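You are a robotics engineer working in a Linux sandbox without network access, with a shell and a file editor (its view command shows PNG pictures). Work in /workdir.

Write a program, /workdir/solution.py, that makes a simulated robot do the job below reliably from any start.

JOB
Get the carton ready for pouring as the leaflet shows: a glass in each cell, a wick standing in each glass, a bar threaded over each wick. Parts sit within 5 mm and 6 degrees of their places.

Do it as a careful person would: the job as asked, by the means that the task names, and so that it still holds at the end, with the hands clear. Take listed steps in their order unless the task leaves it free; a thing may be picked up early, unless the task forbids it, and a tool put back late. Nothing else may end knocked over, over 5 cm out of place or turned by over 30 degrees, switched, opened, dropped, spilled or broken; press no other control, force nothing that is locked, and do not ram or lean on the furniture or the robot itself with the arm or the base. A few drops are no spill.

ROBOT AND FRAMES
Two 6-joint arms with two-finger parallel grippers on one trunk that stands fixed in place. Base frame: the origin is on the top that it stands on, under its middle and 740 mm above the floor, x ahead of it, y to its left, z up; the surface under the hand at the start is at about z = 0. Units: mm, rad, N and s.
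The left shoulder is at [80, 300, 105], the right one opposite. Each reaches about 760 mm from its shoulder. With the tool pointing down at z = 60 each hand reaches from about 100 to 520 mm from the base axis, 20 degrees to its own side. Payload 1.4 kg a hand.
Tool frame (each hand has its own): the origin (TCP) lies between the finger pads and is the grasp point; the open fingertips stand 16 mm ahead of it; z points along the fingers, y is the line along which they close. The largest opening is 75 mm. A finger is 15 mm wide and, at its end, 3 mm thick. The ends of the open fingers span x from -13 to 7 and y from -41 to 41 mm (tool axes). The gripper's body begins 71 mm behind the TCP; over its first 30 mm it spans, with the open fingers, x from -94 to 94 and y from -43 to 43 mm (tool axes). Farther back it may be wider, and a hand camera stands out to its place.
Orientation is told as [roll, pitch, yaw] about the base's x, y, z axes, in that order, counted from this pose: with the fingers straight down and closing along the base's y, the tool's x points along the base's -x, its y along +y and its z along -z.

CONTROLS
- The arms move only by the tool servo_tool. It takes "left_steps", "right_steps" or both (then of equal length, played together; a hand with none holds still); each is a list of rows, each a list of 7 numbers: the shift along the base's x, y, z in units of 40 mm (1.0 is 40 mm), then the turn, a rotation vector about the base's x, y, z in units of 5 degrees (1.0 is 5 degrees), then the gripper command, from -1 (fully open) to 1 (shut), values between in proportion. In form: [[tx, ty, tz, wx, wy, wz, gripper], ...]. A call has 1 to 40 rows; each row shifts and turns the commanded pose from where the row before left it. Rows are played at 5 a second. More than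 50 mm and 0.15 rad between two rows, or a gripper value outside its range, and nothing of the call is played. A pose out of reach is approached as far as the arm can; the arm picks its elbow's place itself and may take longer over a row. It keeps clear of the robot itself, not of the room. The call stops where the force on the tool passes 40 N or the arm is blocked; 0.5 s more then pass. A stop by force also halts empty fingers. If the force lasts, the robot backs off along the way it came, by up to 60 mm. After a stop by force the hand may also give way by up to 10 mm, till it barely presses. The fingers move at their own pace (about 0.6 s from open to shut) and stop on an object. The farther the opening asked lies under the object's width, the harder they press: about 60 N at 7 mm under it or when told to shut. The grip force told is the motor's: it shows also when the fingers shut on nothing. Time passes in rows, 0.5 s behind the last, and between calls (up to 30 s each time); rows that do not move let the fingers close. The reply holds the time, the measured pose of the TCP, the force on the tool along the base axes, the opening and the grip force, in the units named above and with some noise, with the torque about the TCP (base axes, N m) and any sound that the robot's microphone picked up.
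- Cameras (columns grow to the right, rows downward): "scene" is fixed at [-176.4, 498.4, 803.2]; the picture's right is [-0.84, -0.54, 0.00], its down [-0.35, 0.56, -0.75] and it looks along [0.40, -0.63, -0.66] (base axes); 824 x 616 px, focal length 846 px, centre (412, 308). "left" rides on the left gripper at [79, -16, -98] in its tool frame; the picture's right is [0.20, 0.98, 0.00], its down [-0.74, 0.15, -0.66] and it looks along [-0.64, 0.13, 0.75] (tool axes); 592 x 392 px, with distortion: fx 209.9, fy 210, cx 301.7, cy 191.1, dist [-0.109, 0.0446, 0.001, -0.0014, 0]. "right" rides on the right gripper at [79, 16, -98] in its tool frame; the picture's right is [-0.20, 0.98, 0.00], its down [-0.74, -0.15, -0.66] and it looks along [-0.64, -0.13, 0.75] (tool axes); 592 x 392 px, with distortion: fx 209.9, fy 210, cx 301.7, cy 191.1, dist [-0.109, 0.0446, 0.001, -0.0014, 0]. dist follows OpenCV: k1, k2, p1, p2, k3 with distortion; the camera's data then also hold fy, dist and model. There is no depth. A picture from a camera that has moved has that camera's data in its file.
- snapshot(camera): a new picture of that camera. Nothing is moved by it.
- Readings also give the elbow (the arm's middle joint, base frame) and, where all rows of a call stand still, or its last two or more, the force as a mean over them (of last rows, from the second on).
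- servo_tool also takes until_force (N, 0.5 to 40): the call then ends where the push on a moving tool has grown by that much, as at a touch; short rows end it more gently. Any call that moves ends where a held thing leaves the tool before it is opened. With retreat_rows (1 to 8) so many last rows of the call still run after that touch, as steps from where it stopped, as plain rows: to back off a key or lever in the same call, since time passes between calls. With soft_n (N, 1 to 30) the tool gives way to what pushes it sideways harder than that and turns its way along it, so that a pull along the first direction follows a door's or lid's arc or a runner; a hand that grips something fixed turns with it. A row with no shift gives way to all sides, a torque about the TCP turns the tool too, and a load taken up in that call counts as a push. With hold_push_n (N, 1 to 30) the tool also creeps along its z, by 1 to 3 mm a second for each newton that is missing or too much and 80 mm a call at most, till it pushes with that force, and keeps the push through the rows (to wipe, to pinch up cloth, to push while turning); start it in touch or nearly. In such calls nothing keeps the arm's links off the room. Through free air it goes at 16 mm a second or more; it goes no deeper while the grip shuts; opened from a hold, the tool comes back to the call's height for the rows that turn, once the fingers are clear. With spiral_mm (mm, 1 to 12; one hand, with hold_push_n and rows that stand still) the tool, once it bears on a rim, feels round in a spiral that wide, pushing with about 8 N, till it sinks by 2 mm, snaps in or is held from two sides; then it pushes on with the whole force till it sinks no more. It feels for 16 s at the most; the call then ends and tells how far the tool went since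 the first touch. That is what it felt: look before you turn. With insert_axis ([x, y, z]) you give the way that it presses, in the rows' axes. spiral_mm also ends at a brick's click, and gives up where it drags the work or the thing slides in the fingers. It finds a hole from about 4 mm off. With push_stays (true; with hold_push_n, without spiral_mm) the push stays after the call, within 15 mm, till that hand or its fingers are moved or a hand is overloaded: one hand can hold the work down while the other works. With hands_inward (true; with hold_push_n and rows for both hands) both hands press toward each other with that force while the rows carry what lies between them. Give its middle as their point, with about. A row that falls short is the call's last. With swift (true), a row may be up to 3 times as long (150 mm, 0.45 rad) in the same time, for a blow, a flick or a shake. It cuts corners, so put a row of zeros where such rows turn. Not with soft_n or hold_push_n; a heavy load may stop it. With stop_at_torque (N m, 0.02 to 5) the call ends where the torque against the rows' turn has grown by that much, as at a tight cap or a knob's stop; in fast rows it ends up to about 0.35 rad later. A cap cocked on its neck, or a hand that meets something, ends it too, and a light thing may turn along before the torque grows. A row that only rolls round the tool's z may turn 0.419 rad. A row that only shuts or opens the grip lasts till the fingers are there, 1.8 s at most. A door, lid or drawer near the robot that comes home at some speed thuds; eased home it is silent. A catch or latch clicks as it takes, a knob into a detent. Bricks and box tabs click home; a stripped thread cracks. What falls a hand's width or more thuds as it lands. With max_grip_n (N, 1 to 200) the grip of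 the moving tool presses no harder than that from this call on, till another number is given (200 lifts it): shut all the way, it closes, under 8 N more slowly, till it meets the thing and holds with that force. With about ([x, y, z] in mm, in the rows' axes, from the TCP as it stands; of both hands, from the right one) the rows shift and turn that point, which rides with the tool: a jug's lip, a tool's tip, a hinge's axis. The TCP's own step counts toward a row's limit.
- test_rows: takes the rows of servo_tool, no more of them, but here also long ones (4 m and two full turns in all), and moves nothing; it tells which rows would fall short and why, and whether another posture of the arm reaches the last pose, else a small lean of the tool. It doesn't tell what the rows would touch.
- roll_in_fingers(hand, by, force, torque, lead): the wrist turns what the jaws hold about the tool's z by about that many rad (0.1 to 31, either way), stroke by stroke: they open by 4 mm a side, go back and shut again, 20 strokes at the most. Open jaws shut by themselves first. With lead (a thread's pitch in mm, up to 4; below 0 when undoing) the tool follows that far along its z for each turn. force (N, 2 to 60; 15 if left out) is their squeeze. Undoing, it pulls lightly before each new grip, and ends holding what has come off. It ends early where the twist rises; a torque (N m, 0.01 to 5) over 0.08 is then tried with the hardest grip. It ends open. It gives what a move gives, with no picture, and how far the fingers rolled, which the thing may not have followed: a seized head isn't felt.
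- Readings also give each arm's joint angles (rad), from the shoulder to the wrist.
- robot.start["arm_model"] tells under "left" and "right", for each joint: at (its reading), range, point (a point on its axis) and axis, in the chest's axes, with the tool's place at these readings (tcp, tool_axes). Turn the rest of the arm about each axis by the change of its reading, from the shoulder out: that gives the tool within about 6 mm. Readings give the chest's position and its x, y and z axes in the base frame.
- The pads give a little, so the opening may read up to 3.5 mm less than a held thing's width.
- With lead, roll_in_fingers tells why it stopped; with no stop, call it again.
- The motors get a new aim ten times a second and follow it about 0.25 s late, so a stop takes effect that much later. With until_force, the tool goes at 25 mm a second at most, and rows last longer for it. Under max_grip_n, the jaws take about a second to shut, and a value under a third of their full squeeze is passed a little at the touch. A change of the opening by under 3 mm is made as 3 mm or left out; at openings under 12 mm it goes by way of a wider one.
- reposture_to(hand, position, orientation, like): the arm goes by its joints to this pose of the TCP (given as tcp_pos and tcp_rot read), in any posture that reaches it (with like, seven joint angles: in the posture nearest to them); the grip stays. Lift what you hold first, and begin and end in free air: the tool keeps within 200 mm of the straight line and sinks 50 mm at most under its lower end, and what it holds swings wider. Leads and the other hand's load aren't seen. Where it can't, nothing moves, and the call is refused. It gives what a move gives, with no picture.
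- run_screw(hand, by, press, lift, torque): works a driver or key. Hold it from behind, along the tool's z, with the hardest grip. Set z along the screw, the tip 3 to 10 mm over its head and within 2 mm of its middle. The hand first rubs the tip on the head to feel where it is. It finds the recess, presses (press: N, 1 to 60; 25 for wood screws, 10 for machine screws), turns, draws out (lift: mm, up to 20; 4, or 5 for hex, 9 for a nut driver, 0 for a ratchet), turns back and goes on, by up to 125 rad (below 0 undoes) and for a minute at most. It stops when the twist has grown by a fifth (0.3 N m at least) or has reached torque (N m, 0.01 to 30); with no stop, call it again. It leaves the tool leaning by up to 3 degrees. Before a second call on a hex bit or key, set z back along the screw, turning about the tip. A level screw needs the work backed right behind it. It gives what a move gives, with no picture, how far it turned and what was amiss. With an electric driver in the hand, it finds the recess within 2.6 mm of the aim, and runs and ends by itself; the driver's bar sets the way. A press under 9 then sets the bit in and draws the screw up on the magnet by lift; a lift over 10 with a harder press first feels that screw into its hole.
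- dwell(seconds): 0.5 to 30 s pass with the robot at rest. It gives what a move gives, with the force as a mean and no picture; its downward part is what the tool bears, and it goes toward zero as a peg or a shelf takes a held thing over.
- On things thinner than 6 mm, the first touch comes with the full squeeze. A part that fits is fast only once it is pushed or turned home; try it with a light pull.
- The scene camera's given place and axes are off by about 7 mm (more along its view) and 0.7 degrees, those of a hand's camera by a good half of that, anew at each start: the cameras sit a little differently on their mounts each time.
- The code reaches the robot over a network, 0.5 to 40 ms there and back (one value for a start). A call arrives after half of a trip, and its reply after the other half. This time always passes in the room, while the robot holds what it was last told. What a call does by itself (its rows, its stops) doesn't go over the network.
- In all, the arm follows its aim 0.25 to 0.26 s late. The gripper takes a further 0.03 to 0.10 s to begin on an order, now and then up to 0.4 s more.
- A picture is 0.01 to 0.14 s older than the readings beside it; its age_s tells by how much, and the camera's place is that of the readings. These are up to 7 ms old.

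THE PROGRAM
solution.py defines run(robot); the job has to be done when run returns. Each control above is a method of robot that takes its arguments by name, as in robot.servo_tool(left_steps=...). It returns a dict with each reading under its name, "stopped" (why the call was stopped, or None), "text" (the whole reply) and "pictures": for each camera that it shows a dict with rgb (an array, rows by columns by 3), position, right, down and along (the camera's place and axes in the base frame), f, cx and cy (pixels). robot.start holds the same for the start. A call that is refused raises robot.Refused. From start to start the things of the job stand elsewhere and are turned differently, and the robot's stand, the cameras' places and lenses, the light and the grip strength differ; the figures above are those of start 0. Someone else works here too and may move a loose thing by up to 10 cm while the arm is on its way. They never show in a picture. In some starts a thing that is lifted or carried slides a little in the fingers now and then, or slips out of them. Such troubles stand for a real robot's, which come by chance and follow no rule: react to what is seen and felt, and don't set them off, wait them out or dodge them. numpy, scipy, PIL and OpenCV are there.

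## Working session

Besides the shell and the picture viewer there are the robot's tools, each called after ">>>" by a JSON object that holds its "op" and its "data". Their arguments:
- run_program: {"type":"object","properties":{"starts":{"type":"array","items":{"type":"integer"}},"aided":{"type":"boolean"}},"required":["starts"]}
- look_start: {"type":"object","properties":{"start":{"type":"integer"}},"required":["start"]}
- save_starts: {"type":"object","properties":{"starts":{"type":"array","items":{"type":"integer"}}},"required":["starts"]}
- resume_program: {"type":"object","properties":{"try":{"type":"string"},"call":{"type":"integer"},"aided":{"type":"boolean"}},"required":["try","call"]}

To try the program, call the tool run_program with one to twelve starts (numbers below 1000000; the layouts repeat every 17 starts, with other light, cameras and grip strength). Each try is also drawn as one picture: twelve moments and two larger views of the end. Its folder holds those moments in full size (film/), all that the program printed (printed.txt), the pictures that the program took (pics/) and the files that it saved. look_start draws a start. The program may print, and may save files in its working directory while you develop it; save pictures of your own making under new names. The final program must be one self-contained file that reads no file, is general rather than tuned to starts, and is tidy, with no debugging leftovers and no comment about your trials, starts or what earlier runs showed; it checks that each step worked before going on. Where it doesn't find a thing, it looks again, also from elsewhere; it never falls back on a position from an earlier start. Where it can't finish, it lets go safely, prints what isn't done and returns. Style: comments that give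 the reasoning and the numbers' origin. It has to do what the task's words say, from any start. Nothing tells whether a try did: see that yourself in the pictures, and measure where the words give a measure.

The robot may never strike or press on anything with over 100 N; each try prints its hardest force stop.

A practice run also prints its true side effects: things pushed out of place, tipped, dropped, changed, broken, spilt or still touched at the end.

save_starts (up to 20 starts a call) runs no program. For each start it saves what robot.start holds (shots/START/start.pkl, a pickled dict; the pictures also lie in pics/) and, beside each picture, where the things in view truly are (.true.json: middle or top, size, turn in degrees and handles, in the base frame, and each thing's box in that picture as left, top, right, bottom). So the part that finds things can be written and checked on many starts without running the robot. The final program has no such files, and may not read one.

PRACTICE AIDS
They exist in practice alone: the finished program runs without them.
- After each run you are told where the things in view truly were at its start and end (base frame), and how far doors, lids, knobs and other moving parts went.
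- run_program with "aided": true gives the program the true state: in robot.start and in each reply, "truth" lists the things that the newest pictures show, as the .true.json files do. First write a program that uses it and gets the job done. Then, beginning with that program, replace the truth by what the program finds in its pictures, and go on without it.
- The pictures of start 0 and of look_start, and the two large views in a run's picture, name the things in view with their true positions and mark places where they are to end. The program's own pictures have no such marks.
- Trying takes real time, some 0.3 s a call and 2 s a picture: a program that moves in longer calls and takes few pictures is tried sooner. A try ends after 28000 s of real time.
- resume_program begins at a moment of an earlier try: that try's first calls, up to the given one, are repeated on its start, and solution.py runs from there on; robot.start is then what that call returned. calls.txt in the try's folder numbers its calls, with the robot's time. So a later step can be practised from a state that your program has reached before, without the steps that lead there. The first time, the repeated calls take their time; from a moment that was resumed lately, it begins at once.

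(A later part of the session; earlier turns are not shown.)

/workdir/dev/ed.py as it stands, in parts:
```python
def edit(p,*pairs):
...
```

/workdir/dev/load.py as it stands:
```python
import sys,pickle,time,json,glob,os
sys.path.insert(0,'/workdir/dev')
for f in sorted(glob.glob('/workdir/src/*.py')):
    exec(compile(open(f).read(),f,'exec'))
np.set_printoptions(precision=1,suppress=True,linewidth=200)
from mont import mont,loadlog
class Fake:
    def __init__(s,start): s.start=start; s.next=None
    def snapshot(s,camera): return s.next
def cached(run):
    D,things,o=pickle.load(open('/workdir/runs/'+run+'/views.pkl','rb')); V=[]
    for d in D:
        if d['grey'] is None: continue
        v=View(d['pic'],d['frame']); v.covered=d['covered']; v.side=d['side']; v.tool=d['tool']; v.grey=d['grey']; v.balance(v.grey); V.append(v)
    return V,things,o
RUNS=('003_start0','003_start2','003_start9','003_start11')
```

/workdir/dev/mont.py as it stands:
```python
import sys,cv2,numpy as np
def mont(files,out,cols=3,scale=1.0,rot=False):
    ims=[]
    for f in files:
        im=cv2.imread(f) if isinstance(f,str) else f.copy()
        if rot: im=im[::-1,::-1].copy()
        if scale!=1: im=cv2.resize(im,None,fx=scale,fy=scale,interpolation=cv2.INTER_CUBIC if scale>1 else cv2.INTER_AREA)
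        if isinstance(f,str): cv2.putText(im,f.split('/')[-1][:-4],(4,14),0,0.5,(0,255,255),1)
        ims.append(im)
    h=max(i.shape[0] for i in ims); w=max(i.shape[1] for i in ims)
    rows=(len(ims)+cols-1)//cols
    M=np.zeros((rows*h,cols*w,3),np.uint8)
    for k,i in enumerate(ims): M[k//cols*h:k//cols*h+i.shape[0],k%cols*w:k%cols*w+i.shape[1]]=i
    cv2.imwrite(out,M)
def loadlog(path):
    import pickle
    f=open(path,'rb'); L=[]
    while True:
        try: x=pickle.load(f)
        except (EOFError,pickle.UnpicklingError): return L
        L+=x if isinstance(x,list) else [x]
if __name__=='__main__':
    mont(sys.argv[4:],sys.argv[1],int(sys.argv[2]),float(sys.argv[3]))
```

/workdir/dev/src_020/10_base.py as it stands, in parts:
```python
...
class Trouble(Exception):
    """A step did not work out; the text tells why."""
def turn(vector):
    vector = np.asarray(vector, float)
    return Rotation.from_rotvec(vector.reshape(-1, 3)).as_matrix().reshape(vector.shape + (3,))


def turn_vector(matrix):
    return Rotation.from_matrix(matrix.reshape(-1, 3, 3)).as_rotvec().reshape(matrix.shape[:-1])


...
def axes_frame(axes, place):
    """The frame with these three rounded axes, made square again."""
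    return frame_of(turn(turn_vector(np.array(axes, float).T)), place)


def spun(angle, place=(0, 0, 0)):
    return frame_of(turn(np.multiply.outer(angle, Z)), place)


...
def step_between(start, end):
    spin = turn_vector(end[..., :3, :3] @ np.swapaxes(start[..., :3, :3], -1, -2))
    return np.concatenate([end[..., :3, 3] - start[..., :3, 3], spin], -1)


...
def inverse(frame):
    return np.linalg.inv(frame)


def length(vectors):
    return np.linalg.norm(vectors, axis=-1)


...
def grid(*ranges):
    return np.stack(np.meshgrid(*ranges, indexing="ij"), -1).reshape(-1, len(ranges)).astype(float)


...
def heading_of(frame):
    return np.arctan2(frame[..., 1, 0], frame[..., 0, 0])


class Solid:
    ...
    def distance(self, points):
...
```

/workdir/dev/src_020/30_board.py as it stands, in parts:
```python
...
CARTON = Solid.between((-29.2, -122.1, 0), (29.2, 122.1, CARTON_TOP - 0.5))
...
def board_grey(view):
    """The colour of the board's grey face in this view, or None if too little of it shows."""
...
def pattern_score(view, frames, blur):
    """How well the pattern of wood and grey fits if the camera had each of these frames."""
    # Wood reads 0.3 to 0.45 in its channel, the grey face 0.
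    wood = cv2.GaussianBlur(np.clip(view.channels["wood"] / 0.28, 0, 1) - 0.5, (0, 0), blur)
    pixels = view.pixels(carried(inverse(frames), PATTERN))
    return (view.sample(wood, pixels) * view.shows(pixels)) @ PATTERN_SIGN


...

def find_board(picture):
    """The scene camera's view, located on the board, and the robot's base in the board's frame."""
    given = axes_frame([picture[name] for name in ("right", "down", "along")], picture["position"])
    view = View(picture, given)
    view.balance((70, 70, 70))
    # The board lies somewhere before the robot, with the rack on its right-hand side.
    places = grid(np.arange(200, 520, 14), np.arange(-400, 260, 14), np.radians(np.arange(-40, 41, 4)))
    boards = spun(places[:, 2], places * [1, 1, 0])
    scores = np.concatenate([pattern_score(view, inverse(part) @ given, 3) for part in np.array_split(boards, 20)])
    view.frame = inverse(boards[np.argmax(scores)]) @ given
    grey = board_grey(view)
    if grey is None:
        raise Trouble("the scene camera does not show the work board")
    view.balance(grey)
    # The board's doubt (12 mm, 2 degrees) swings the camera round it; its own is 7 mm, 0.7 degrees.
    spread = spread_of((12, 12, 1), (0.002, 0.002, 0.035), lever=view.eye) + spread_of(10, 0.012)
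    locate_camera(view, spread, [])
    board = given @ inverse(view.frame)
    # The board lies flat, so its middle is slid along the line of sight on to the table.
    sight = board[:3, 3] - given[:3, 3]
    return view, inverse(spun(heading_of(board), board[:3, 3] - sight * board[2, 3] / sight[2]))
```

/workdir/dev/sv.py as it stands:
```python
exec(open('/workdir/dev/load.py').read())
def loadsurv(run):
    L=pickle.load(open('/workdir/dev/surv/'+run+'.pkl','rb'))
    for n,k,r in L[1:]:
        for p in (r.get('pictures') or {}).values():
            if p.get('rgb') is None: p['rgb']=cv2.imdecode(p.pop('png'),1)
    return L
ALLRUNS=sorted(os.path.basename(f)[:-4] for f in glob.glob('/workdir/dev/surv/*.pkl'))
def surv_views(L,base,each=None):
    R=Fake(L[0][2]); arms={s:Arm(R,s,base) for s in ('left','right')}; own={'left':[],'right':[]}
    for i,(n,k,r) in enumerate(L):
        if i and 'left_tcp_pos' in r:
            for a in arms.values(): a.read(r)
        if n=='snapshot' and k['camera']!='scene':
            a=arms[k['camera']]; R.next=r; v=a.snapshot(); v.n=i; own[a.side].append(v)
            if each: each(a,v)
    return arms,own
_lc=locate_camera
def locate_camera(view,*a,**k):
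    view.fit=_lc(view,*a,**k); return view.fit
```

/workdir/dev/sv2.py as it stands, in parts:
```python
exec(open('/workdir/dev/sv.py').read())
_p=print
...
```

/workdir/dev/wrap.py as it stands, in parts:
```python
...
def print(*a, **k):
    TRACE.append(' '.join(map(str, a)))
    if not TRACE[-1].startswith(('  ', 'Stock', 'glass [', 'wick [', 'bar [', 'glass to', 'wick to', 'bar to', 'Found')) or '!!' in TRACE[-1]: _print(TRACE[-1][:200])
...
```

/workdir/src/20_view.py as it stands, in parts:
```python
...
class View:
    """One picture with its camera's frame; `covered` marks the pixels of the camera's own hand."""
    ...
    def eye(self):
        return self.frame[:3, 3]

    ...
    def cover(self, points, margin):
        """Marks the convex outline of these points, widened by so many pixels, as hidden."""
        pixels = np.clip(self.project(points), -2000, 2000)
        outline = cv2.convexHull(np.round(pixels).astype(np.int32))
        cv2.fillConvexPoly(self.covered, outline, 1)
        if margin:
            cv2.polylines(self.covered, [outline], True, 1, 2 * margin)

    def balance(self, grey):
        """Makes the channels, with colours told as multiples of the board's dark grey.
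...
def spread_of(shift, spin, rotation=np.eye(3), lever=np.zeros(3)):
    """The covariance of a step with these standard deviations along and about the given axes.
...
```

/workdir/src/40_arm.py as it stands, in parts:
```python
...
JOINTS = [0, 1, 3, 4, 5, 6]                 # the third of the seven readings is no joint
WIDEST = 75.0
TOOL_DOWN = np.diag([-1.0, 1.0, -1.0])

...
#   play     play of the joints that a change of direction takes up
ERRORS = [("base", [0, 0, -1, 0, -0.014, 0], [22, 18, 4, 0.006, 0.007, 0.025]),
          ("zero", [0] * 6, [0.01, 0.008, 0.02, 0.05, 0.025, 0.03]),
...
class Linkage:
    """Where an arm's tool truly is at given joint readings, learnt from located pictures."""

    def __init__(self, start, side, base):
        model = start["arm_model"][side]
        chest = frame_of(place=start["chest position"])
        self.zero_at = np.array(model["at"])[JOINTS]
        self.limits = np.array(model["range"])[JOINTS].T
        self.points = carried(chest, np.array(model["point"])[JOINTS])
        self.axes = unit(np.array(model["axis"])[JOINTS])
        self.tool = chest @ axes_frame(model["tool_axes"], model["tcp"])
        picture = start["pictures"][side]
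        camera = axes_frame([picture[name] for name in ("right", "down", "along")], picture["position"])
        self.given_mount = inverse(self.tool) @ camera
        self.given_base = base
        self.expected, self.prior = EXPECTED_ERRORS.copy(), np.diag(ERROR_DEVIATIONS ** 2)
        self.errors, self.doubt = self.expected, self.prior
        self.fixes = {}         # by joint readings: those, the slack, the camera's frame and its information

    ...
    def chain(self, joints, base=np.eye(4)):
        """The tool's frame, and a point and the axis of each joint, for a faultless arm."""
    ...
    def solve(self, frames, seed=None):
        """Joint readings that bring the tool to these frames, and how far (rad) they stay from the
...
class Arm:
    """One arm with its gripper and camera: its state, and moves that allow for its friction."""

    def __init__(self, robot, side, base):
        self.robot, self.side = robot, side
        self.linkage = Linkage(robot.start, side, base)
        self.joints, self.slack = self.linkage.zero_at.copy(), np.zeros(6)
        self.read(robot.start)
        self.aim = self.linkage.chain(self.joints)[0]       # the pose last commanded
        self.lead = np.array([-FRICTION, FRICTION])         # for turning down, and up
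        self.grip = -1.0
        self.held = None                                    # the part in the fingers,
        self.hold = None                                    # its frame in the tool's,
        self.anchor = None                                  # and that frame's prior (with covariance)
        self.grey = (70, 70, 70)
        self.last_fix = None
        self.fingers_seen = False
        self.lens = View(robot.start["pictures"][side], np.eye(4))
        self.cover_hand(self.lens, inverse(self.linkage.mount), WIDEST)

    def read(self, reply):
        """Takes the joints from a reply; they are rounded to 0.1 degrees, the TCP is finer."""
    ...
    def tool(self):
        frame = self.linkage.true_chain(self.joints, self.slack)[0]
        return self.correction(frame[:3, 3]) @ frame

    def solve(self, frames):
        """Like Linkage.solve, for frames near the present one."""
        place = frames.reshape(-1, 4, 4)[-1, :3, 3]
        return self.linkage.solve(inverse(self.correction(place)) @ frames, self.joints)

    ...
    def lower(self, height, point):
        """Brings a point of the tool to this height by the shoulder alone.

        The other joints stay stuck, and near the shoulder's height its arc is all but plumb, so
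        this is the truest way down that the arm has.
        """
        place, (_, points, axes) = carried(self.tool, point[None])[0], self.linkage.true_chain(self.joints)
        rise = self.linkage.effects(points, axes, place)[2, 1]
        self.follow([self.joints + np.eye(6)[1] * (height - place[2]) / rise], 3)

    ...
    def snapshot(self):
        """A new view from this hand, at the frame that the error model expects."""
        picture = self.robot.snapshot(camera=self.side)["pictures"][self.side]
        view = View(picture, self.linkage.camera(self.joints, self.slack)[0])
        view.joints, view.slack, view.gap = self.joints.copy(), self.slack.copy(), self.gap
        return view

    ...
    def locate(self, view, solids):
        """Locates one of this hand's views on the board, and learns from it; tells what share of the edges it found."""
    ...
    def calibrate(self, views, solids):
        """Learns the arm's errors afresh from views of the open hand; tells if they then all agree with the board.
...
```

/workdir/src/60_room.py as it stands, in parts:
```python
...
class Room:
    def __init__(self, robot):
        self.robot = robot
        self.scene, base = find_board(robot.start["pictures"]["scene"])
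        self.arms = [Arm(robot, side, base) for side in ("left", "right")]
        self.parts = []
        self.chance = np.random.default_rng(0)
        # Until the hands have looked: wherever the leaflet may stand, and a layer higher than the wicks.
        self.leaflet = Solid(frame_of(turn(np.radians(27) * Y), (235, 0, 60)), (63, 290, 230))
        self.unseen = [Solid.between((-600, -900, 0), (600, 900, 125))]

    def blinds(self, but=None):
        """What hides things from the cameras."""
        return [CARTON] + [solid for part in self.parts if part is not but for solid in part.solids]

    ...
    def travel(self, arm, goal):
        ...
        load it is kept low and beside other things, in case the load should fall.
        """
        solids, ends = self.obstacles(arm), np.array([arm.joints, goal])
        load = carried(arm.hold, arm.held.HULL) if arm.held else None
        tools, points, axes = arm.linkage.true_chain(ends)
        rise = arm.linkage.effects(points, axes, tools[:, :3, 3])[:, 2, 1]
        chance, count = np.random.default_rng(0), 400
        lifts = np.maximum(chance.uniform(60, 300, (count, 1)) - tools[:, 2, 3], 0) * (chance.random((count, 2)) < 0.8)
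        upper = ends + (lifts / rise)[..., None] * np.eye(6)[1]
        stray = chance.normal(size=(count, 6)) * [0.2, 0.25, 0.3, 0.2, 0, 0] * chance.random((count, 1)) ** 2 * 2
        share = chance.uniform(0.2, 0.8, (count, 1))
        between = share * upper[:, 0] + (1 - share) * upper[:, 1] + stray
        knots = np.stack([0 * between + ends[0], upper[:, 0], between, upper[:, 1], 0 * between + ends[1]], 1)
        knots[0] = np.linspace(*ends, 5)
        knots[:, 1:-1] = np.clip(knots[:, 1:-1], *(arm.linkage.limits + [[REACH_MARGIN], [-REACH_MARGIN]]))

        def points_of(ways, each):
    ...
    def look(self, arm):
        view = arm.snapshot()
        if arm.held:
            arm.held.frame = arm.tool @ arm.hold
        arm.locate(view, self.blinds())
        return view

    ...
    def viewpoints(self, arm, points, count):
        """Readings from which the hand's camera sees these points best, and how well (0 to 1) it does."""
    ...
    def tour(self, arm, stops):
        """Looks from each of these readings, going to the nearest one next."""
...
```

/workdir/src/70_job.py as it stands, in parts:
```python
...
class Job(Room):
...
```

>>> {"op": "save_starts", "data": {"starts": [20021,20022,20023,20024,20025,20026,20027,20028,20029,20030,20031,20032,20033,20034,20035,20036,20037,20038,20039,20040]}}

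```text
shots/20021: start.pkl, pics/000_scene.true.json, pics/000_right.true.json, pics/000_left.true.json
shots/20022: start.pkl, pics/000_scene.true.json, pics/000_right.true.json, pics/000_left.true.json
shots/20023: start.pkl, pics/000_scene.true.json, pics/000_right.true.json, pics/000_left.true.json
shots/20024: start.pkl, pics/000_scene.true.json, pics/000_right.true.json, pics/000_left.true.json
shots/20025: start.pkl, pics/000_scene.true.json, pics/000_right.true.json, pics/000_left.true.json
shots/20026: start.pkl, pics/000_scene.true.json, pics/000_right.true.json, pics/000_left.true.json
shots/20027: start.pkl, pics/000_scene.true.json, pics/000_right.true.json, pics/000_left.true.json
shots/20028: start.pkl, pics/000_scene.true.json, pics/000_right.true.json, pics/000_left.true.json
shots/20029: start.pkl, pics/000_scene.true.json, pics/000_right.true.json, pics/000_left.true.json
shots/20030: start.pkl, pics/000_scene.true.json, pics/000_right.true.json, pics/000_left.true.json
shots/20031: start.pkl, pics/000_scene.true.json, pics/000_right.true.json, pics/000_left.true.json
shots/20032: start.pkl, pics/000_scene.true.json, pics/000_right.true.json, pics/000_left.true.json
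shots/20033: start.pkl, pics/000_scene.true.json, pics/000_right.true.json, pics/000_left.true.json
shots/20034: start.pkl, pics/000_scene.true.json, pics/000_right.true.json, pics/000_left.true.json
shots/20035: start.pkl, pics/000_scene.true.json, pics/000_right.true.json, pics/000_left.true.json
shots/20036: start.pkl, pics/000_scene.true.json, pics/000_right.true.json, pics/000_left.true.json
shots/20037: start.pkl, pics/000_scene.true.json, pics/000_right.true.json, pics/000_left.true.json
shots/20038: start.pkl, pics/000_scene.true.json, pics/000_right.true.json, pics/000_left.true.json
shots/20039: start.pkl, pics/000_scene.true.json, pics/000_right.true.json, pics/000_left.true.json
shots/20040: start.pkl, pics/000_scene.true.json, pics/000_right.true.json, pics/000_left.true.json
```

>>> {"op": "save_starts", "data": {"starts": [300041,300042,300043,300044,300045,300046,300047,300048,300049,300050,300051,300052,300053,300054,300055,300056,300057,300058,300059,300060]}}

```text
shots/300041: start.pkl, pics/000_scene.true.json, pics/000_right.true.json, pics/000_left.true.json
shots/300042: start.pkl, pics/000_scene.true.json, pics/000_right.true.json, pics/000_left.true.json
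shots/300043: start.pkl, pics/000_scene.true.json, pics/000_right.true.json, pics/000_left.true.json
shots/300044: start.pkl, pics/000_scene.true.json, pics/000_right.true.json, pics/000_left.true.json
shots/300045: start.pkl, pics/000_scene.true.json, pics/000_right.true.json, pics/000_left.true.json
shots/300046: start.pkl, pics/000_scene.true.json, pics/000_right.true.json, pics/000_left.true.json
shots/300047: start.pkl, pics/000_scene.true.json, pics/000_right.true.json, pics/000_left.true.json
shots/300048: start.pkl, pics/000_scene.true.json, pics/000_right.true.json, pics/000_left.true.json
shots/300049: start.pkl, pics/000_scene.true.json, pics/000_right.true.json, pics/000_left.true.json
shots/300050: start.pkl, pics/000_scene.true.json, pics/000_right.true.json, pics/000_left.true.json
shots/300051: start.pkl, pics/000_scene.true.json, pics/000_right.true.json, pics/000_left.true.json
shots/300052: start.pkl, pics/000_scene.true.json, pics/000_right.true.json, pics/000_left.true.json
shots/300053: start.pkl, pics/000_scene.true.json, pics/000_right.true.json, pics/000_left.true.json
shots/300054: start.pkl, pics/000_scene.true.json, pics/000_right.true.json, pics/000_left.true.json
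shots/300055: start.pkl, pics/000_scene.true.json, pics/000_right.true.json, pics/000_left.true.json
shots/300056: start.pkl, pics/000_scene.true.json, pics/000_right.true.json, pics/000_left.true.json
shots/300057: start.pkl, pics/000_scene.true.json, pics/000_right.true.json, pics/000_left.true.json
shots/300058: start.pkl, pics/000_scene.true.json, pics/000_right.true.json, pics/000_left.true.json
shots/300059: start.pkl, pics/000_scene.true.json, pics/000_right.true.json, pics/000_left.true.json
shots/300060: start.pkl, pics/000_scene.true.json, pics/000_right.true.json, pics/000_left.true.json
```

```bash
cd /workdir; export OMP_NUM_THREADS=1; cat > dev/fb.py <<'E'
exec(open('/workdir/dev/load.py').read())
rows=[]
def follow(self,path,pace): self.joints=np.array(path[-1])
Arm.follow=follow; Arm.open_to=lambda *a,**k:None; Room.look=lambda s,a:None
for d in sys.argv[1:]:
    st=pickle.load(open(d+'/start.pkl','rb')); T=[t for c in ('scene','left','right') for t in (lambda j:j if isinstance(j,list) else j.get('things',j))(json.load(open(d+'/pics/000_%s.true.json'%c)))]
    B=[t for t in T if 'board' in t['name']][0]
    job=Job(Fake(st)); board=inverse(job.arms[0].linkage.given_base)
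    e=board[:2,3]-B['centre'][:2]; a=np.degrees(heading_of(board))-(B['yaw']+90)
    spots = grid(np.arange(-220, 261, 30), np.arange(-400, 501, 30), [30]); spots = spots[job.leaflet.distance(spots) > 0]; q=[]
    try:
        for arm in job.arms:
            near = spots[(length(spots - arm.shoulder) < 500) & (length(spots - arm.shoulder) > 130)]
            stops,w=job.viewpoints(arm,near,8); q.append((len(stops),round(float(w),2))); job.tour(arm,stops)
    except Trouble as t: q.append('!! '+str(t))
    print(d,job.scene.located,B['centre'][:2],e,round(float(a),1),job.scene.grey,q,flush=True)
E
ls -d shots/* | wc -l; D=$(ls -d shots/* | awk -F/ '$2>999'); (python3 dev/fb.py $(echo "$D" | awk 'NR%2') > /tmp/a.txt 2>&1 &); python3 dev/fb.py $(echo "$D" | awk 'NR%2==0') > /tmp/b.txt 2>&1; sleep 8; cat /tmp/a.txt /tmp/b.txt
```

```text
77
shots/1001 True [365.0, -120.0] [  7.3 -29.7] -0.2 [52. 53. 58.] [(8, 0.9), (8, 0.86)]
shots/1003 True [315.0, -170.0] [ -2.3 -18.7] 0.2 [63. 64. 66.] [(8, 0.89), (8, 0.79)]
shots/1005 True [365.0, -220.0] [18.9 71.5] 0.8 [57. 60. 61.] [(8, 0.9), (8, 0.8)]
shots/1007 True [315.0, -170.0] [-28.3  -4.4] -0.4 [61. 64. 68.] [(8, 0.88), (8, 0.76)]
shots/1009 True [365.0, -170.0] [12.3 -4.6] 0.2 [69. 69. 68.] [(8, 0.9), (8, 0.85)]
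shots/1011 True [315.0, -220.0] [-12.5  15.1] 0.1 [58. 58. 60.] [(8, 0.89), (8, 0.78)]
shots/1013 True [365.0, -220.0] [-19.6 -16.4] -0.5 [68. 60. 57.] [(8, 0.91), (8, 0.81)]
shots/1015 True [365.0, -120.0] [ 4.7 13.2] 0.6 [62. 61. 61.] [(8, 0.89), (8, 0.86)]
shots/1017 True [315.0, -220.0] [37. -5.] 0.7 [76. 76. 81.] [(8, 0.9), (8, 0.8)]
shots/1019 True [365.0, -120.0] [-12.   16.5] 0.4 [70. 66. 65.] [(8, 0.88), (8, 0.78)]
shots/20021 True [365.0, -120.0] [-14.7  42.8] 1.0 [68. 72. 73.] [(8, 0.86), (8, 0.85)]
shots/20023 True [315.0, -220.0] [  3.6 -16.9] -0.2 [69. 68. 65.] [(8, 0.91), (8, 0.69)]
shots/20025 True [365.0, -120.0] [13.6 -7.2] -0.3 [62. 60. 61.] [(8, 0.89), (8, 0.87)]
shots/20027 True [365.0, -120.0] [14.2  6.8] 0.2 [65. 63. 64.] [(8, 0.89), (8, 0.79)]
shots/20029 True [365.0, -220.0] [  4.2 -10.1] -0.1 [62. 62. 65.] [(8, 0.92), (8, 0.83)]
shots/20031 True [365.0, -170.0] [ 15.  -10.7] 0.1 [67. 67. 69.] [(8, 0.9), (8, 0.79)]
shots/20033 True [365.0, -120.0] [-16.8  23.7] 0.0 [57. 57. 60.] [(8, 0.86), (8, 0.87)]
shots/20035 True [365.0, -70.0] [ 1.2 -2.7] -0.3 [66. 64. 62.] [(8, 0.86), (8, 0.86)]
shots/20037 True [315.0, -220.0] [ 2.5 -8.8] 0.1 [72. 73. 74.] [(8, 0.9), (8, 0.73)]
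shots/20039 True [365.0, -120.0] [ 2.6 14.4] 0.2 [59. 57. 57.] [(8, 0.88), (8, 0.84)]
shots/300041 True [315.0, -220.0] [2.1 4.1] 0.0 [69. 68. 67.] [(8, 0.89), (8, 0.69)]
shots/300043 True [365.0, -220.0] [-6.1  5.5] -0.1 [62. 62. 64.] [(8, 0.91), (8, 0.81)]
shots/300045 True [365.0, -120.0] [-9.6 14.6] 0.2 [65. 65. 65.] [(8, 0.87), (8, 0.77)]
shots/300047 True [315.0, -220.0] [-32.4   8.2] -0.1 [68. 65. 64.] [(8, 0.89), (8, 0.78)]
shots/300049 True [365.0, -120.0] [0.5 1.4] 0.3 [66. 64. 66.] [(8, 0.89), (8, 0.79)]
shots/300051 True [365.0, -120.0] [11.2 -8.5] -0.2 [73. 70. 67.] [(8, 0.89), (8, 0.87)]
shots/300053 True [365.0, -220.0] [-14.3  27.3] 0.0 [64. 63. 68.] [(8, 0.9), (8, 0.72)]
shots/300055 True [365.0, -170.0] [-17.2  -4.9] 0.1 [65. 64. 66.] [(8, 0.89), (8, 0.83)]
shots/300057 True [365.0, -120.0] [ 1.5 12.3] 0.6 [59. 58. 59.] [(8, 0.88), (8, 0.84)]
shots/300059 True [365.0, -70.0] [16.   0.4] -0.5 [65. 64. 66.] [(8, 0.88), (8, 0.8)]
shots/1002 True [365.0, -120.0] [18.4 -8.7] -0.1 [73. 71. 72.] [(8, 0.89), (8, 0.85)]
shots/1004 True [365.0, -120.0] [ 6.3 -8.9] -0.0 [58. 58. 60.] [(8, 0.89), (8, 0.86)]
shots/1006 True [365.0, -220.0] [  1.2 -14.1] -1.0 [66. 61. 63.] [(8, 0.91), (8, 0.82)]
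shots/1008 True [365.0, -170.0] [11.3  2.8] -0.0 [60. 61. 63.] [(8, 0.91), (8, 0.85)]
shots/1010 True [365.0, -120.0] [-6.9 23.9] 0.4 [55. 56. 59.] [(8, 0.87), (8, 0.84)]
shots/1012 False [365.0, -70.0] [3. 6.] 0.0 [71. 69. 68.] [(8, 0.87), (8, 0.88)]
shots/1014 True [315.0, -220.0] [ 0.1 -0.9] 0.1 [73. 74. 77.] [(8, 0.9), (8, 0.79)]
shots/1016 True [365.0, -120.0] [-3.2  7.4] 0.4 [56. 58. 62.] [(8, 0.88), (8, 0.84)]
shots/1018 True [365.0, -120.0] [ 7.3 -6.1] 0.5 [67. 70. 74.] [(8, 0.89), (8, 0.86)]
shots/1020 True [315.0, -170.0] [ -4.6 -16.9] 0.0 [59. 63. 68.] [(8, 0.89), (8, 0.69)]
shots/20022 True [365.0, -120.0] [ 16.1 -20.4] -0.2 [63. 60. 62.] [(8, 0.89), (8, 0.85)]
shots/20024 True [365.0, -120.0] [19.8  2.7] -0.4 [59. 58. 61.] [(8, 0.88), (8, 0.88)]
shots/20026 True [315.0, -170.0] [17.1  6. ] 0.7 [66. 68. 73.] [(8, 0.88), (8, 0.82)]
shots/20028 True [365.0, -220.0] [ 1.7 16.2] 0.3 [62. 57. 59.] [(8, 0.91), (8, 0.78)]
shots/20030 True [315.0, -170.0] [-18.   18.3] 0.0 [56. 55. 57.] [(8, 0.88), (8, 0.73)]
shots/20032 True [365.0, -170.0] [2.8 2.3] -0.0 [71. 66. 64.] [(8, 0.9), (8, 0.8)]
shots/20034 True [315.0, -220.0] [-21.8 -14.7] -0.8 [60. 63. 66.] [(8, 0.89), (8, 0.65)]
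shots/20036 True [365.0, -220.0] [-7.3 -8.1] 0.0 [85. 86. 91.] [(8, 0.9), (8, 0.83)]
shots/20038 True [365.0, -120.0] [ 4.5 18.7] 0.7 [58. 59. 64.] [(8, 0.88), (8, 0.83)]
shots/20040 True [315.0, -220.0] [18.1  4.3] 0.9 [56. 55. 56.] [(8, 0.9), (8, 0.73)]
shots/300042 True [365.0, -70.0] [21.5 -0.1] -0.7 [72. 69. 65.] [(8, 0.88), (8, 0.89)]
shots/300044 True [315.0, -220.0] [ 17.5 -33.7] -0.2 [71. 75. 81.] [(8, 0.91), (8, 0.72)]
shots/300046 True [365.0, -120.0] [-17.9  -8.6] -0.7 [61.5 71.  79. ] [(8, 0.88), (8, 0.83)]
shots/300048 True [365.0, -120.0] [25.7  1.4] 0.5 [55. 55. 56.] [(8, 0.89), (8, 0.88)]
shots/300050 True [315.0, -170.0] [-4.5 10.2] 0.2 [55. 55. 56.] [(8, 0.88), (8, 0.73)]
shots/300052 True [365.0, -220.0] [25.9  5. ] 0.4 [72. 69. 71.] [(8, 0.92), (8, 0.8)]
shots/300054 True [315.0, -170.0] [ 7.9 -0.8] 0.3 [59. 56. 57.] [(8, 0.89), (8, 0.7)]
shots/300056 True [365.0, -170.0] [-5.4 16.6] 0.5 [65. 63. 67.] [(8, 0.9), (8, 0.85)]
shots/300058 True [315.0, -220.0] [  9.5 -15. ] 0.1 [69. 67. 66.] [(8, 0.9), (8, 0.69)]
shots/300060 True [365.0, -220.0] [-2.9 18.9] -0.2 [71. 70. 72.] [(8, 0.9), (8, 0.8)]
```

```bash
cd /workdir; export OMP_NUM_THREADS=1; cat > dev/fb2.py <<'E'
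exec(open('/workdir/dev/load.py').read())
_lc=locate_camera; F=[]
def locate_camera(*a):
    f=_lc(*a); F.append(f); return f
out=[]
for d in sorted(glob.glob('/workdir/shots/*')):
    st=pickle.load(open(d+'/start.pkl','rb')); T=[t for c in ('scene','left','right') for t in (lambda j:j if isinstance(j,list) else j.get('things',j))(json.load(open(d+'/pics/000_%s.true.json'%c)))]
    B=[t for t in T if 'board' in t['name']][0]; p=st['pictures']['scene']
    view,base=find_board(p); given=axes_frame([p[n] for n in ("right","down","along")],p["position"]); f=F[-1]
    out.append((d,np.array(B['centre']),B['yaw'],given,f.frame,f.spread,f.share,f.count,view.located,base,p['f']))
pickle.dump(out,open('/tmp/fb.pkl','wb'))
E
python3 dev/fb2.py; cat > dev/fb3.py <<'E'
exec(open('/workdir/dev/load.py').read())
out=pickle.load(open('/tmp/fb.pkl','rb')); E=[]
for d,c,yaw,given,frame,spread,share,count,loc,base,f in out:
    true=spun(np.radians(yaw+90),c*[1,1,0])@frame
    s=step_between(true,given); loc_s=np.r_[s[:3]@given[:3,:3],np.degrees(s[3:])@given[:3,:3]]
    e0=inverse(base)[:2,3]-c[:2]
    E.append(np.r_[e0,loc_s,np.degrees(s[3:])])
    if length(e0)>30: print(d,e0,loc_s,np.degrees(s[3:]),round(share,2),count,given[:3,3],round(f))
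E=np.array(E); print(E.mean(0),E.std(0))
E
python3 dev/fb3.py
```

```text
/workdir/shots/1001 [  7.3 -29.7] [ 3.8 -3.4 -3.1  0.7  0.2  0. ] [-0.6 -0.2 -0.2] 0.77 691 [-202.9  743.7 1037.9] 846
/workdir/shots/1005 [18.9 71.5] [ 4.7 -5.2  0.3  0.8 -0.9 -0.1] [ 0.9 -0.2  0.8] 0.73 654 [ -903.6 -1615.9  1305.4] 846
/workdir/shots/1017 [37. -5.] [-0.3 -4.1 -6.1  0.6 -1.   0. ] [ 0.  -0.9  0.7] 0.81 721 [-310.4  655.8 1077.1] 846
/workdir/shots/20021 [-14.7  42.8] [-8.1 -1.3  4.5  0.3 -1.  -0.2] [0.6 0.1 1. ] 0.66 588 [ -654.4 -1071.9  1169.9] 846
/workdir/shots/300044 [ 17.5 -33.7] [ 7.4 -4.7  5.6  0.8  0.1  0.3] [-0.4 -0.7 -0.2] 0.81 727 [-257.5  510.7  658.2] 846
/workdir/shots/300047 [-32.4   8.2] [ 4.8 -4.   0.1 -0.6  0.6 -0.4] [ 0.2  0.9 -0.1] 0.81 729 [-276.2  930.2 1420.3] 846
/workdir/shots/300053 [-14.3  27.3] [ -8.4  -4.6 -11.1  -0.8   0.2  -0.2] [0.5 0.7 0. ] 0.81 727 [-327.7  948.2 1354.2] 846
[ 1.4  2.3  0.9 -1.3 -0.4 -0.  -0.1 -0.   0.1 -0.   0.1] [13.1 15.4  4.7  4.2  8.3  0.4  0.4  0.4  0.4  0.4  0.4]
```

View /workdir/shots/1005/pics/000_scene.png

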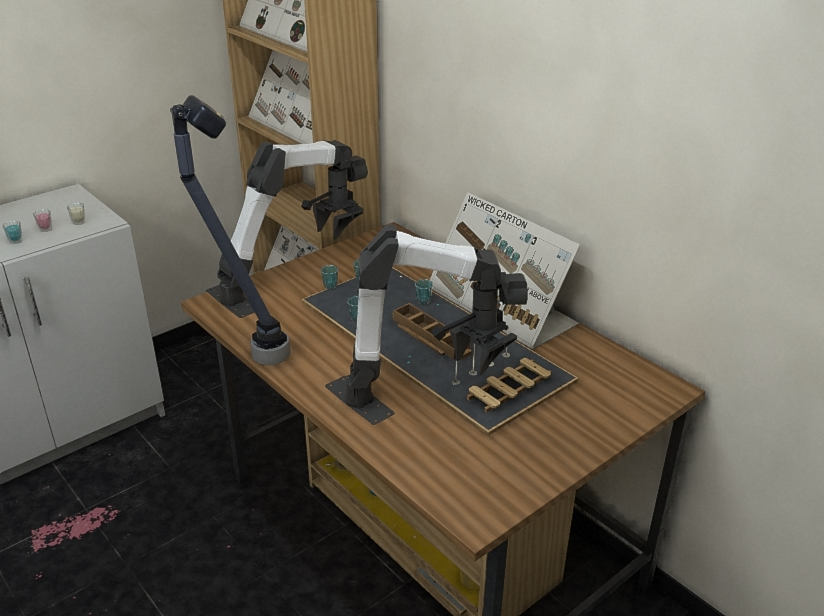

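```bash
cd /workdir; export OMP_NUM_THREADS=1; cat > dev/fb3.py <<'E'
exec(open('/workdir/dev/load.py').read())
out=pickle.load(open('/tmp/fb.pkl','rb')); E=[]
for d,c,yaw,given,frame,spread,share,count,loc,base,f in out:
    e0=inverse(base)[:2,3]-c[:2]
    # heading of the turn that takes the located camera to the given one
    w=turn_vector(given[:3,:3]@frame[:3,:3].T); R=spun(w[2])
    p1=given[:3,3]-R[:3,:3]@frame[:3,3]
    e1=p1[:2]-c[:2]
    B=spun(w[2],p1*[1,1,0])
    both=np.kron(np.eye(2),B[:3,:3]); C=spread_of((4.3,4.3,8),0.007,given[:3,:3])+both@spread@both.T
    cam=B@frame; r=step_between(cam,given); J=np.zeros((6,3)); J[0,0]=J[1,1]=J[5,2]=1; J[:3,2]=np.cross(Z,cam[:3,3]-B[:3,3])
    W=np.linalg.inv(C); s=np.linalg.solve(J.T@W@J,J.T@W@r); e2=e1+s[:2]
    E.append(np.r_[e0,e1,e2,np.degrees(w[2])-yaw-90,length(frame[:3,3])])
    if length(e0)>30 or length(e1)>25 or not loc: print(d,e0,e1,e2,round(length(frame[:3,3])),loc,share,count)
E=np.array(E); print(E.mean(0),E.std(0),np.abs(E).max(0)); print(np.sort(E[:,-1]).round())
E
python3 dev/fb3.py; python3 - <<'E'
import glob,json,numpy as np
o=[]
for d in sorted(glob.glob('/workdir/runs/01[2-9]*')+glob.glob('/workdir/runs/02*')):
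    f=sorted(glob.glob(d+'/pics/*scene.json'))
    if f:
        p=np.array(json.load(open(f[0]))['position']); o.append((round(float(np.linalg.norm(p-[340,-150,0]))),d.split('/')[-1],p.round().tolist()))
for x in sorted(o)[-10:]: print(x)
E
```

```text
/workdir/shots/1001 [  7.3 -29.7] [-6.  -3.7] [-4.7 -6.1] 1461 True 0.7720670391061453 691
/workdir/shots/1005 [18.9 71.5] [-15.1  17.9] [-13.6  19.9] 2294 True 0.7299107142857143 654
/workdir/shots/1012 [3. 6.] [-0.4 -2.7] [-0.1 -3.7] 1064 False 0.492896174863388 451
/workdir/shots/1017 [37. -5.] [9.6 8.8] [12.4  5.8] 1516 True 0.8055865921787709 721
/workdir/shots/20021 [-14.7  42.8] [-18.7  25.9] [-19.3  25.5] 1825 True 0.65625 588
/workdir/shots/20034 [-21.8 -14.7] [-18.2 -17.9] [-19.7 -16.2] 1194 True 0.8312849162011173 744
/workdir/shots/300044 [ 17.5 -33.7] [ -3.1 -12.7] [ -2.5 -13.3] 1144 True 0.8122905027932961 727
/workdir/shots/300047 [-32.4   8.2] [-4.5 -5.8] [-5.3 -6.3] 1921 True 0.8145251396648044 729
/workdir/shots/300053 [-14.3  27.3] [5.4 8.6] [6.6 5. ] 1907 True 0.8122905027932961 727
/workdir/shots/7 [14.6 19.7] [26.1  4.8] [25.2  5.8] 2344 True 0.8102678571428571 726
[   1.4    2.3    0.3    0.8    0.8    0.3    0.1 1370.9] [ 13.1  15.4   8.6   8.9   8.3   8.3   0.4 323.3] [  37.    71.5   26.1   25.9   25.2   25.5    1.  2343.9]
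[1057. 1064. 1090. 1090. 1092. 1097. 1102. 1103. 1111. 1111. 1117. 1124. 1128. 1130. 1134. 1135. 1136. 1137. 1140. 1144. 1145. 1146. 1149. 1149. 1150. 1150. 1151. 1157. 1163. 1163. 1168. 1169. 1170.
 1173. 1173. 1175. 1177. 1178. 1179. 1192. 1194. 1195. 1195. 1196. 1198. 1313. 1434. 1455. 1456. 1456. 1461. 1466. 1470. 1475. 1476. 1476. 1478. 1506. 1512. 1515. 1516. 1529. 1536. 1806. 1823. 1825.
 1839. 1856. 1870. 1881. 1907. 1921. 1927. 1928. 2294. 2308. 2344.]
(1479, '017_start52', [-49.0, 588.0, 1221.0])
(1490, '016_start31', [-262.0, 694.0, 1070.0])
(1700, '019_start63', [-566.0, -1475.0, 561.0])
(1700, '020_start63', [-566.0, -1475.0, 561.0])
(1700, '021_start63', [-566.0, -1475.0, 561.0])
(1799, '014_start13', [-576.0, -1126.0, 1201.0])
(1840, '018_start58', [-368.0, 995.0, 1253.0])
(1858, '016_start20', [-290.0, 1049.0, 1271.0])
(2265, '019_start66', [-729.0, -1660.0, 1307.0])
(2302, '021_start81', [-1027.0, -1332.0, 1426.0])
```

```bash
cd /workdir; export OMP_NUM_THREADS=1; python3 - <<'E'
exec(open('dev/ed.py').read())
edit('src/30_board.py',
 (("def find_board(picture):",None),'''def find_board(picture, solids):
    """The scene camera's view, located on the board, and the robot's base in the board's frame.

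    The solids, given in the base frame, hide part of the picture.  None if the board is not found.
    """
    given = axes_frame([picture[name] for name in ("right", "down", "along")], picture["position"])
    view = View(picture, given)
    for solid in solids:
        view.cover(solid.corners, 0)
    view.balance((70, 70, 70))
    # The board lies somewhere before the robot, with the rack on its right-hand side.
    places = grid(np.arange(200, 520, 14), np.arange(-400, 260, 14), np.radians(np.arange(-40, 41, 4)))
    boards = spun(places[:, 2], places * [1, 1, 0])
    scores = np.concatenate([pattern_score(view, inverse(part) @ given, 3) for part in np.array_split(boards, 20)])
    view.frame = inverse(boards[np.argmax(scores)]) @ given
    grey = board_grey(view)
    if grey is None:
        return None
    view.balance(grey)
    # The board's doubt (12 mm, 2 degrees) swings the camera round it; its own is 7 mm, 0.7 degrees.
    spread = spread_of((12, 12, 1), (0.002, 0.002, 0.035), lever=view.eye) + spread_of(10, 0.012)
    locate_camera(view, spread, [])
    if not view.located:
        return None
    # The board lies flat, which tells the camera's tilt; only its given place and heading are used.
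    heading = turn_vector(view.frame[:3, :3] @ given[:3, :3].T)[2]
    return view, spun(heading, (view.eye - turn(heading * Z) @ given[:3, 3]) * [1, 1, 0])
'''))
edit('src/40_arm.py',
 ("    def __init__(self, start, side, base):","    def __init__(self, start, side):"),
 ("        self.given_base = base\n","        self.given_base = np.eye(4)                 # till the scene camera has found the board\n"),
 ("    def __init__(self, robot, side, base):","    def __init__(self, robot, side):"),
 ("Linkage(robot.start, side, base)","Linkage(robot.start, side)"))
edit('src/60_room.py',
 ("""        self.scene, base = find_board(robot.start["pictures"]["scene"])
        self.arms = [Arm(robot, side, base) for side in ("left", "right")]
""","""        self.arms = [Arm(robot, side) for side in ("left", "right")]
        self.scene, base = self.seek_board()
        for arm in self.arms:
            arm.linkage.given_base = base
"""),
 ("""    def blinds(self, but=None):""",'''    def seek_board(self):
        """Like find_board; as the hands may hide the board, they are lifted for another look."""
        picture = self.robot.start["pictures"]["scene"]
        for _ in range(4):
            if found := find_board(picture, [solid for arm in self.arms for solid in arm.solids]):
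                return found
            for arm in self.arms:
                arm.follow([arm.joints - 0.2 * SHOULDER], 20)
            picture = self.robot.snapshot(camera="scene")["pictures"]["scene"]
        raise Trouble("the scene camera does not show the work board")

    def blinds(self, but=None):'''),
 ("(lifts / rise)[..., None] * np.eye(6)[1]","(lifts / rise)[..., None] * SHOULDER"))
edit('src/40_arm.py',
 ("WIDEST = 75.0\n","SHOULDER = np.eye(6)[1]                     # a turn of the shoulder alone, forward and down\nWIDEST = 75.0\n"),
 ("self.joints + np.eye(6)[1] * (height","self.joints + SHOULDER * (height"))
edit('dev/sv.py',("arms={s:Arm(R,s,base) for s in ('left','right')};","arms={s:Arm(R,s) for s in ('left','right')}; [setattr(a.linkage,'given_base',base) for a in arms.values()];"))
E
cat > dev/fb2.py <<'E'
exec(open('/workdir/dev/load.py').read())
_lc=locate_camera; F=[]
def locate_camera(*a):
    f=_lc(*a); F.append(f); return f
E=[]
for d in sorted(glob.glob('/workdir/shots/*')):
    st=pickle.load(open(d+'/start.pkl','rb')); T=[t for c in ('scene','left','right') for t in (lambda j:j if isinstance(j,list) else j.get('things',j))(json.load(open(d+'/pics/000_%s.true.json'%c)))]
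    B=[t for t in T if 'board' in t['name']][0]; p=st['pictures']['scene']
    arms=[Arm(Fake(st),s) for s in ('left','right')]; r=find_board(p,[s for a in arms for s in a.solids])
    if not r: print(d,'not found',F[-1].share,F[-1].count); continue
    b=inverse(r[1]); E.append(np.r_[b[:2,3]-B['centre'][:2],np.degrees(heading_of(b))-B['yaw']-90,100*F[-1].share,F[-1].count])
    if length(E[-1][:2])>25 or F[-1].share<0.7: print(d,E[-1])
E=np.array(E); print(E.mean(0),E.std(0),E.min(0),E.max(0))
a=arms[0]; print(a.linkage.limits, a.tool[:3,3], a.linkage.chain(a.joints-0.2*SHOULDER)[0][:3,3], a.linkage.chain(a.joints-0.8*SHOULDER)[0][:3,3])
E
python3 dev/fb2.py
```

```text
/workdir/shots/20021 [-19.4  26.    1.   75.3 430. ]
/workdir/shots/20034 [-18.3 -17.9  -0.8  90.5 638. ]
/workdir/shots/7 [ 26.6   5.3   0.9  90.  566. ]
[  0.6   1.    0.1  90.1 622.8] [ 8.7  8.9  0.4  3.6 82.3] [-19.4 -17.9  -1.   71.7 363. ] [ 26.6  26.    1.   94.9 761. ]
[[-2.6 -1.5  0.  -1.5  0.  -2.1]
 [ 3.   2.1  3.1  1.5  3.1  2.1]] [392.4 295.1 118.5] [386.9 295.  180.1] [290.9 295.8 340.3]
```

```bash
cd /workdir; export OMP_NUM_THREADS=1; cat > dev/sv3.py <<'E'
exec(open('/workdir/dev/sv.py').read())
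E=[]
for run in sys.argv[1:] or ALLRUNS:
    L=loadsurv(run); job=Room(Fake(L[0][2]))
    arms,own=surv_views(L,job.arms[0].linkage.given_base,lambda a,v:a.locate(v,[]))
    for s,a in arms.items():
        first=np.mean([v.located for v in own[s]])
        ok=a.calibrate(own[s],[CARTON]); E.append(a.linkage.errors[:6]*[1,1,1,1e3,1e3,1e3])
        if not ok or first<1: print(run,s,ok,first)
E=np.array(E); print(E.mean(0),E.std(0),E.min(0),E.max(0),sep='\n')
E
R=$(ls dev/surv | sed 's/.pkl//'); (python3 dev/sv3.py $(echo "$R" | awk 'NR%2==0') > /tmp/a.txt 2>&1 &) ; timeout 570 python3 dev/sv3.py $(echo "$R" | awk 'NR%2==1') > /tmp/b.txt 2>&1; cat /tmp/a.txt /tmp/b.txt
```

```text
016_start35 left True 0.625
[  2.2  -0.6  -2.1   0.2 -18.6   2. ]
[11.1  5.6  1.6  2.4  5.1  9.4]
[-15.6 -11.6  -4.8  -3.6 -29.3 -16.1]
[29.8 10.9  0.2  6.1 -6.9 21.6]
006_start5 right True 0.875
014_start12 right True 0.875
[ -2.4  -1.9  -2.4   0.  -15.9   5.1]
[12.5  6.3  1.7  2.   5.   6.8]
[-29.3 -14.8  -5.3  -4.6 -23.6  -7.2]
[21.8 10.9  1.2  3.8 -1.8 18.3]
```

```bash
cd /workdir; sed -i 's/\[22, 18, 4, 0.006, 0.007, 0.025\]/[18, 14, 4, 0.006, 0.007, 0.025]/' src/40_arm.py; grep -n '("base"' src/40_arm.py; dev/build.sh dev
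```

```text
50:ERRORS = [("base", [0, 0, -1, 0, -0.014, 0], [18, 14, 4, 0.006, 0.007, 0.025]),
2206 solution.py
```

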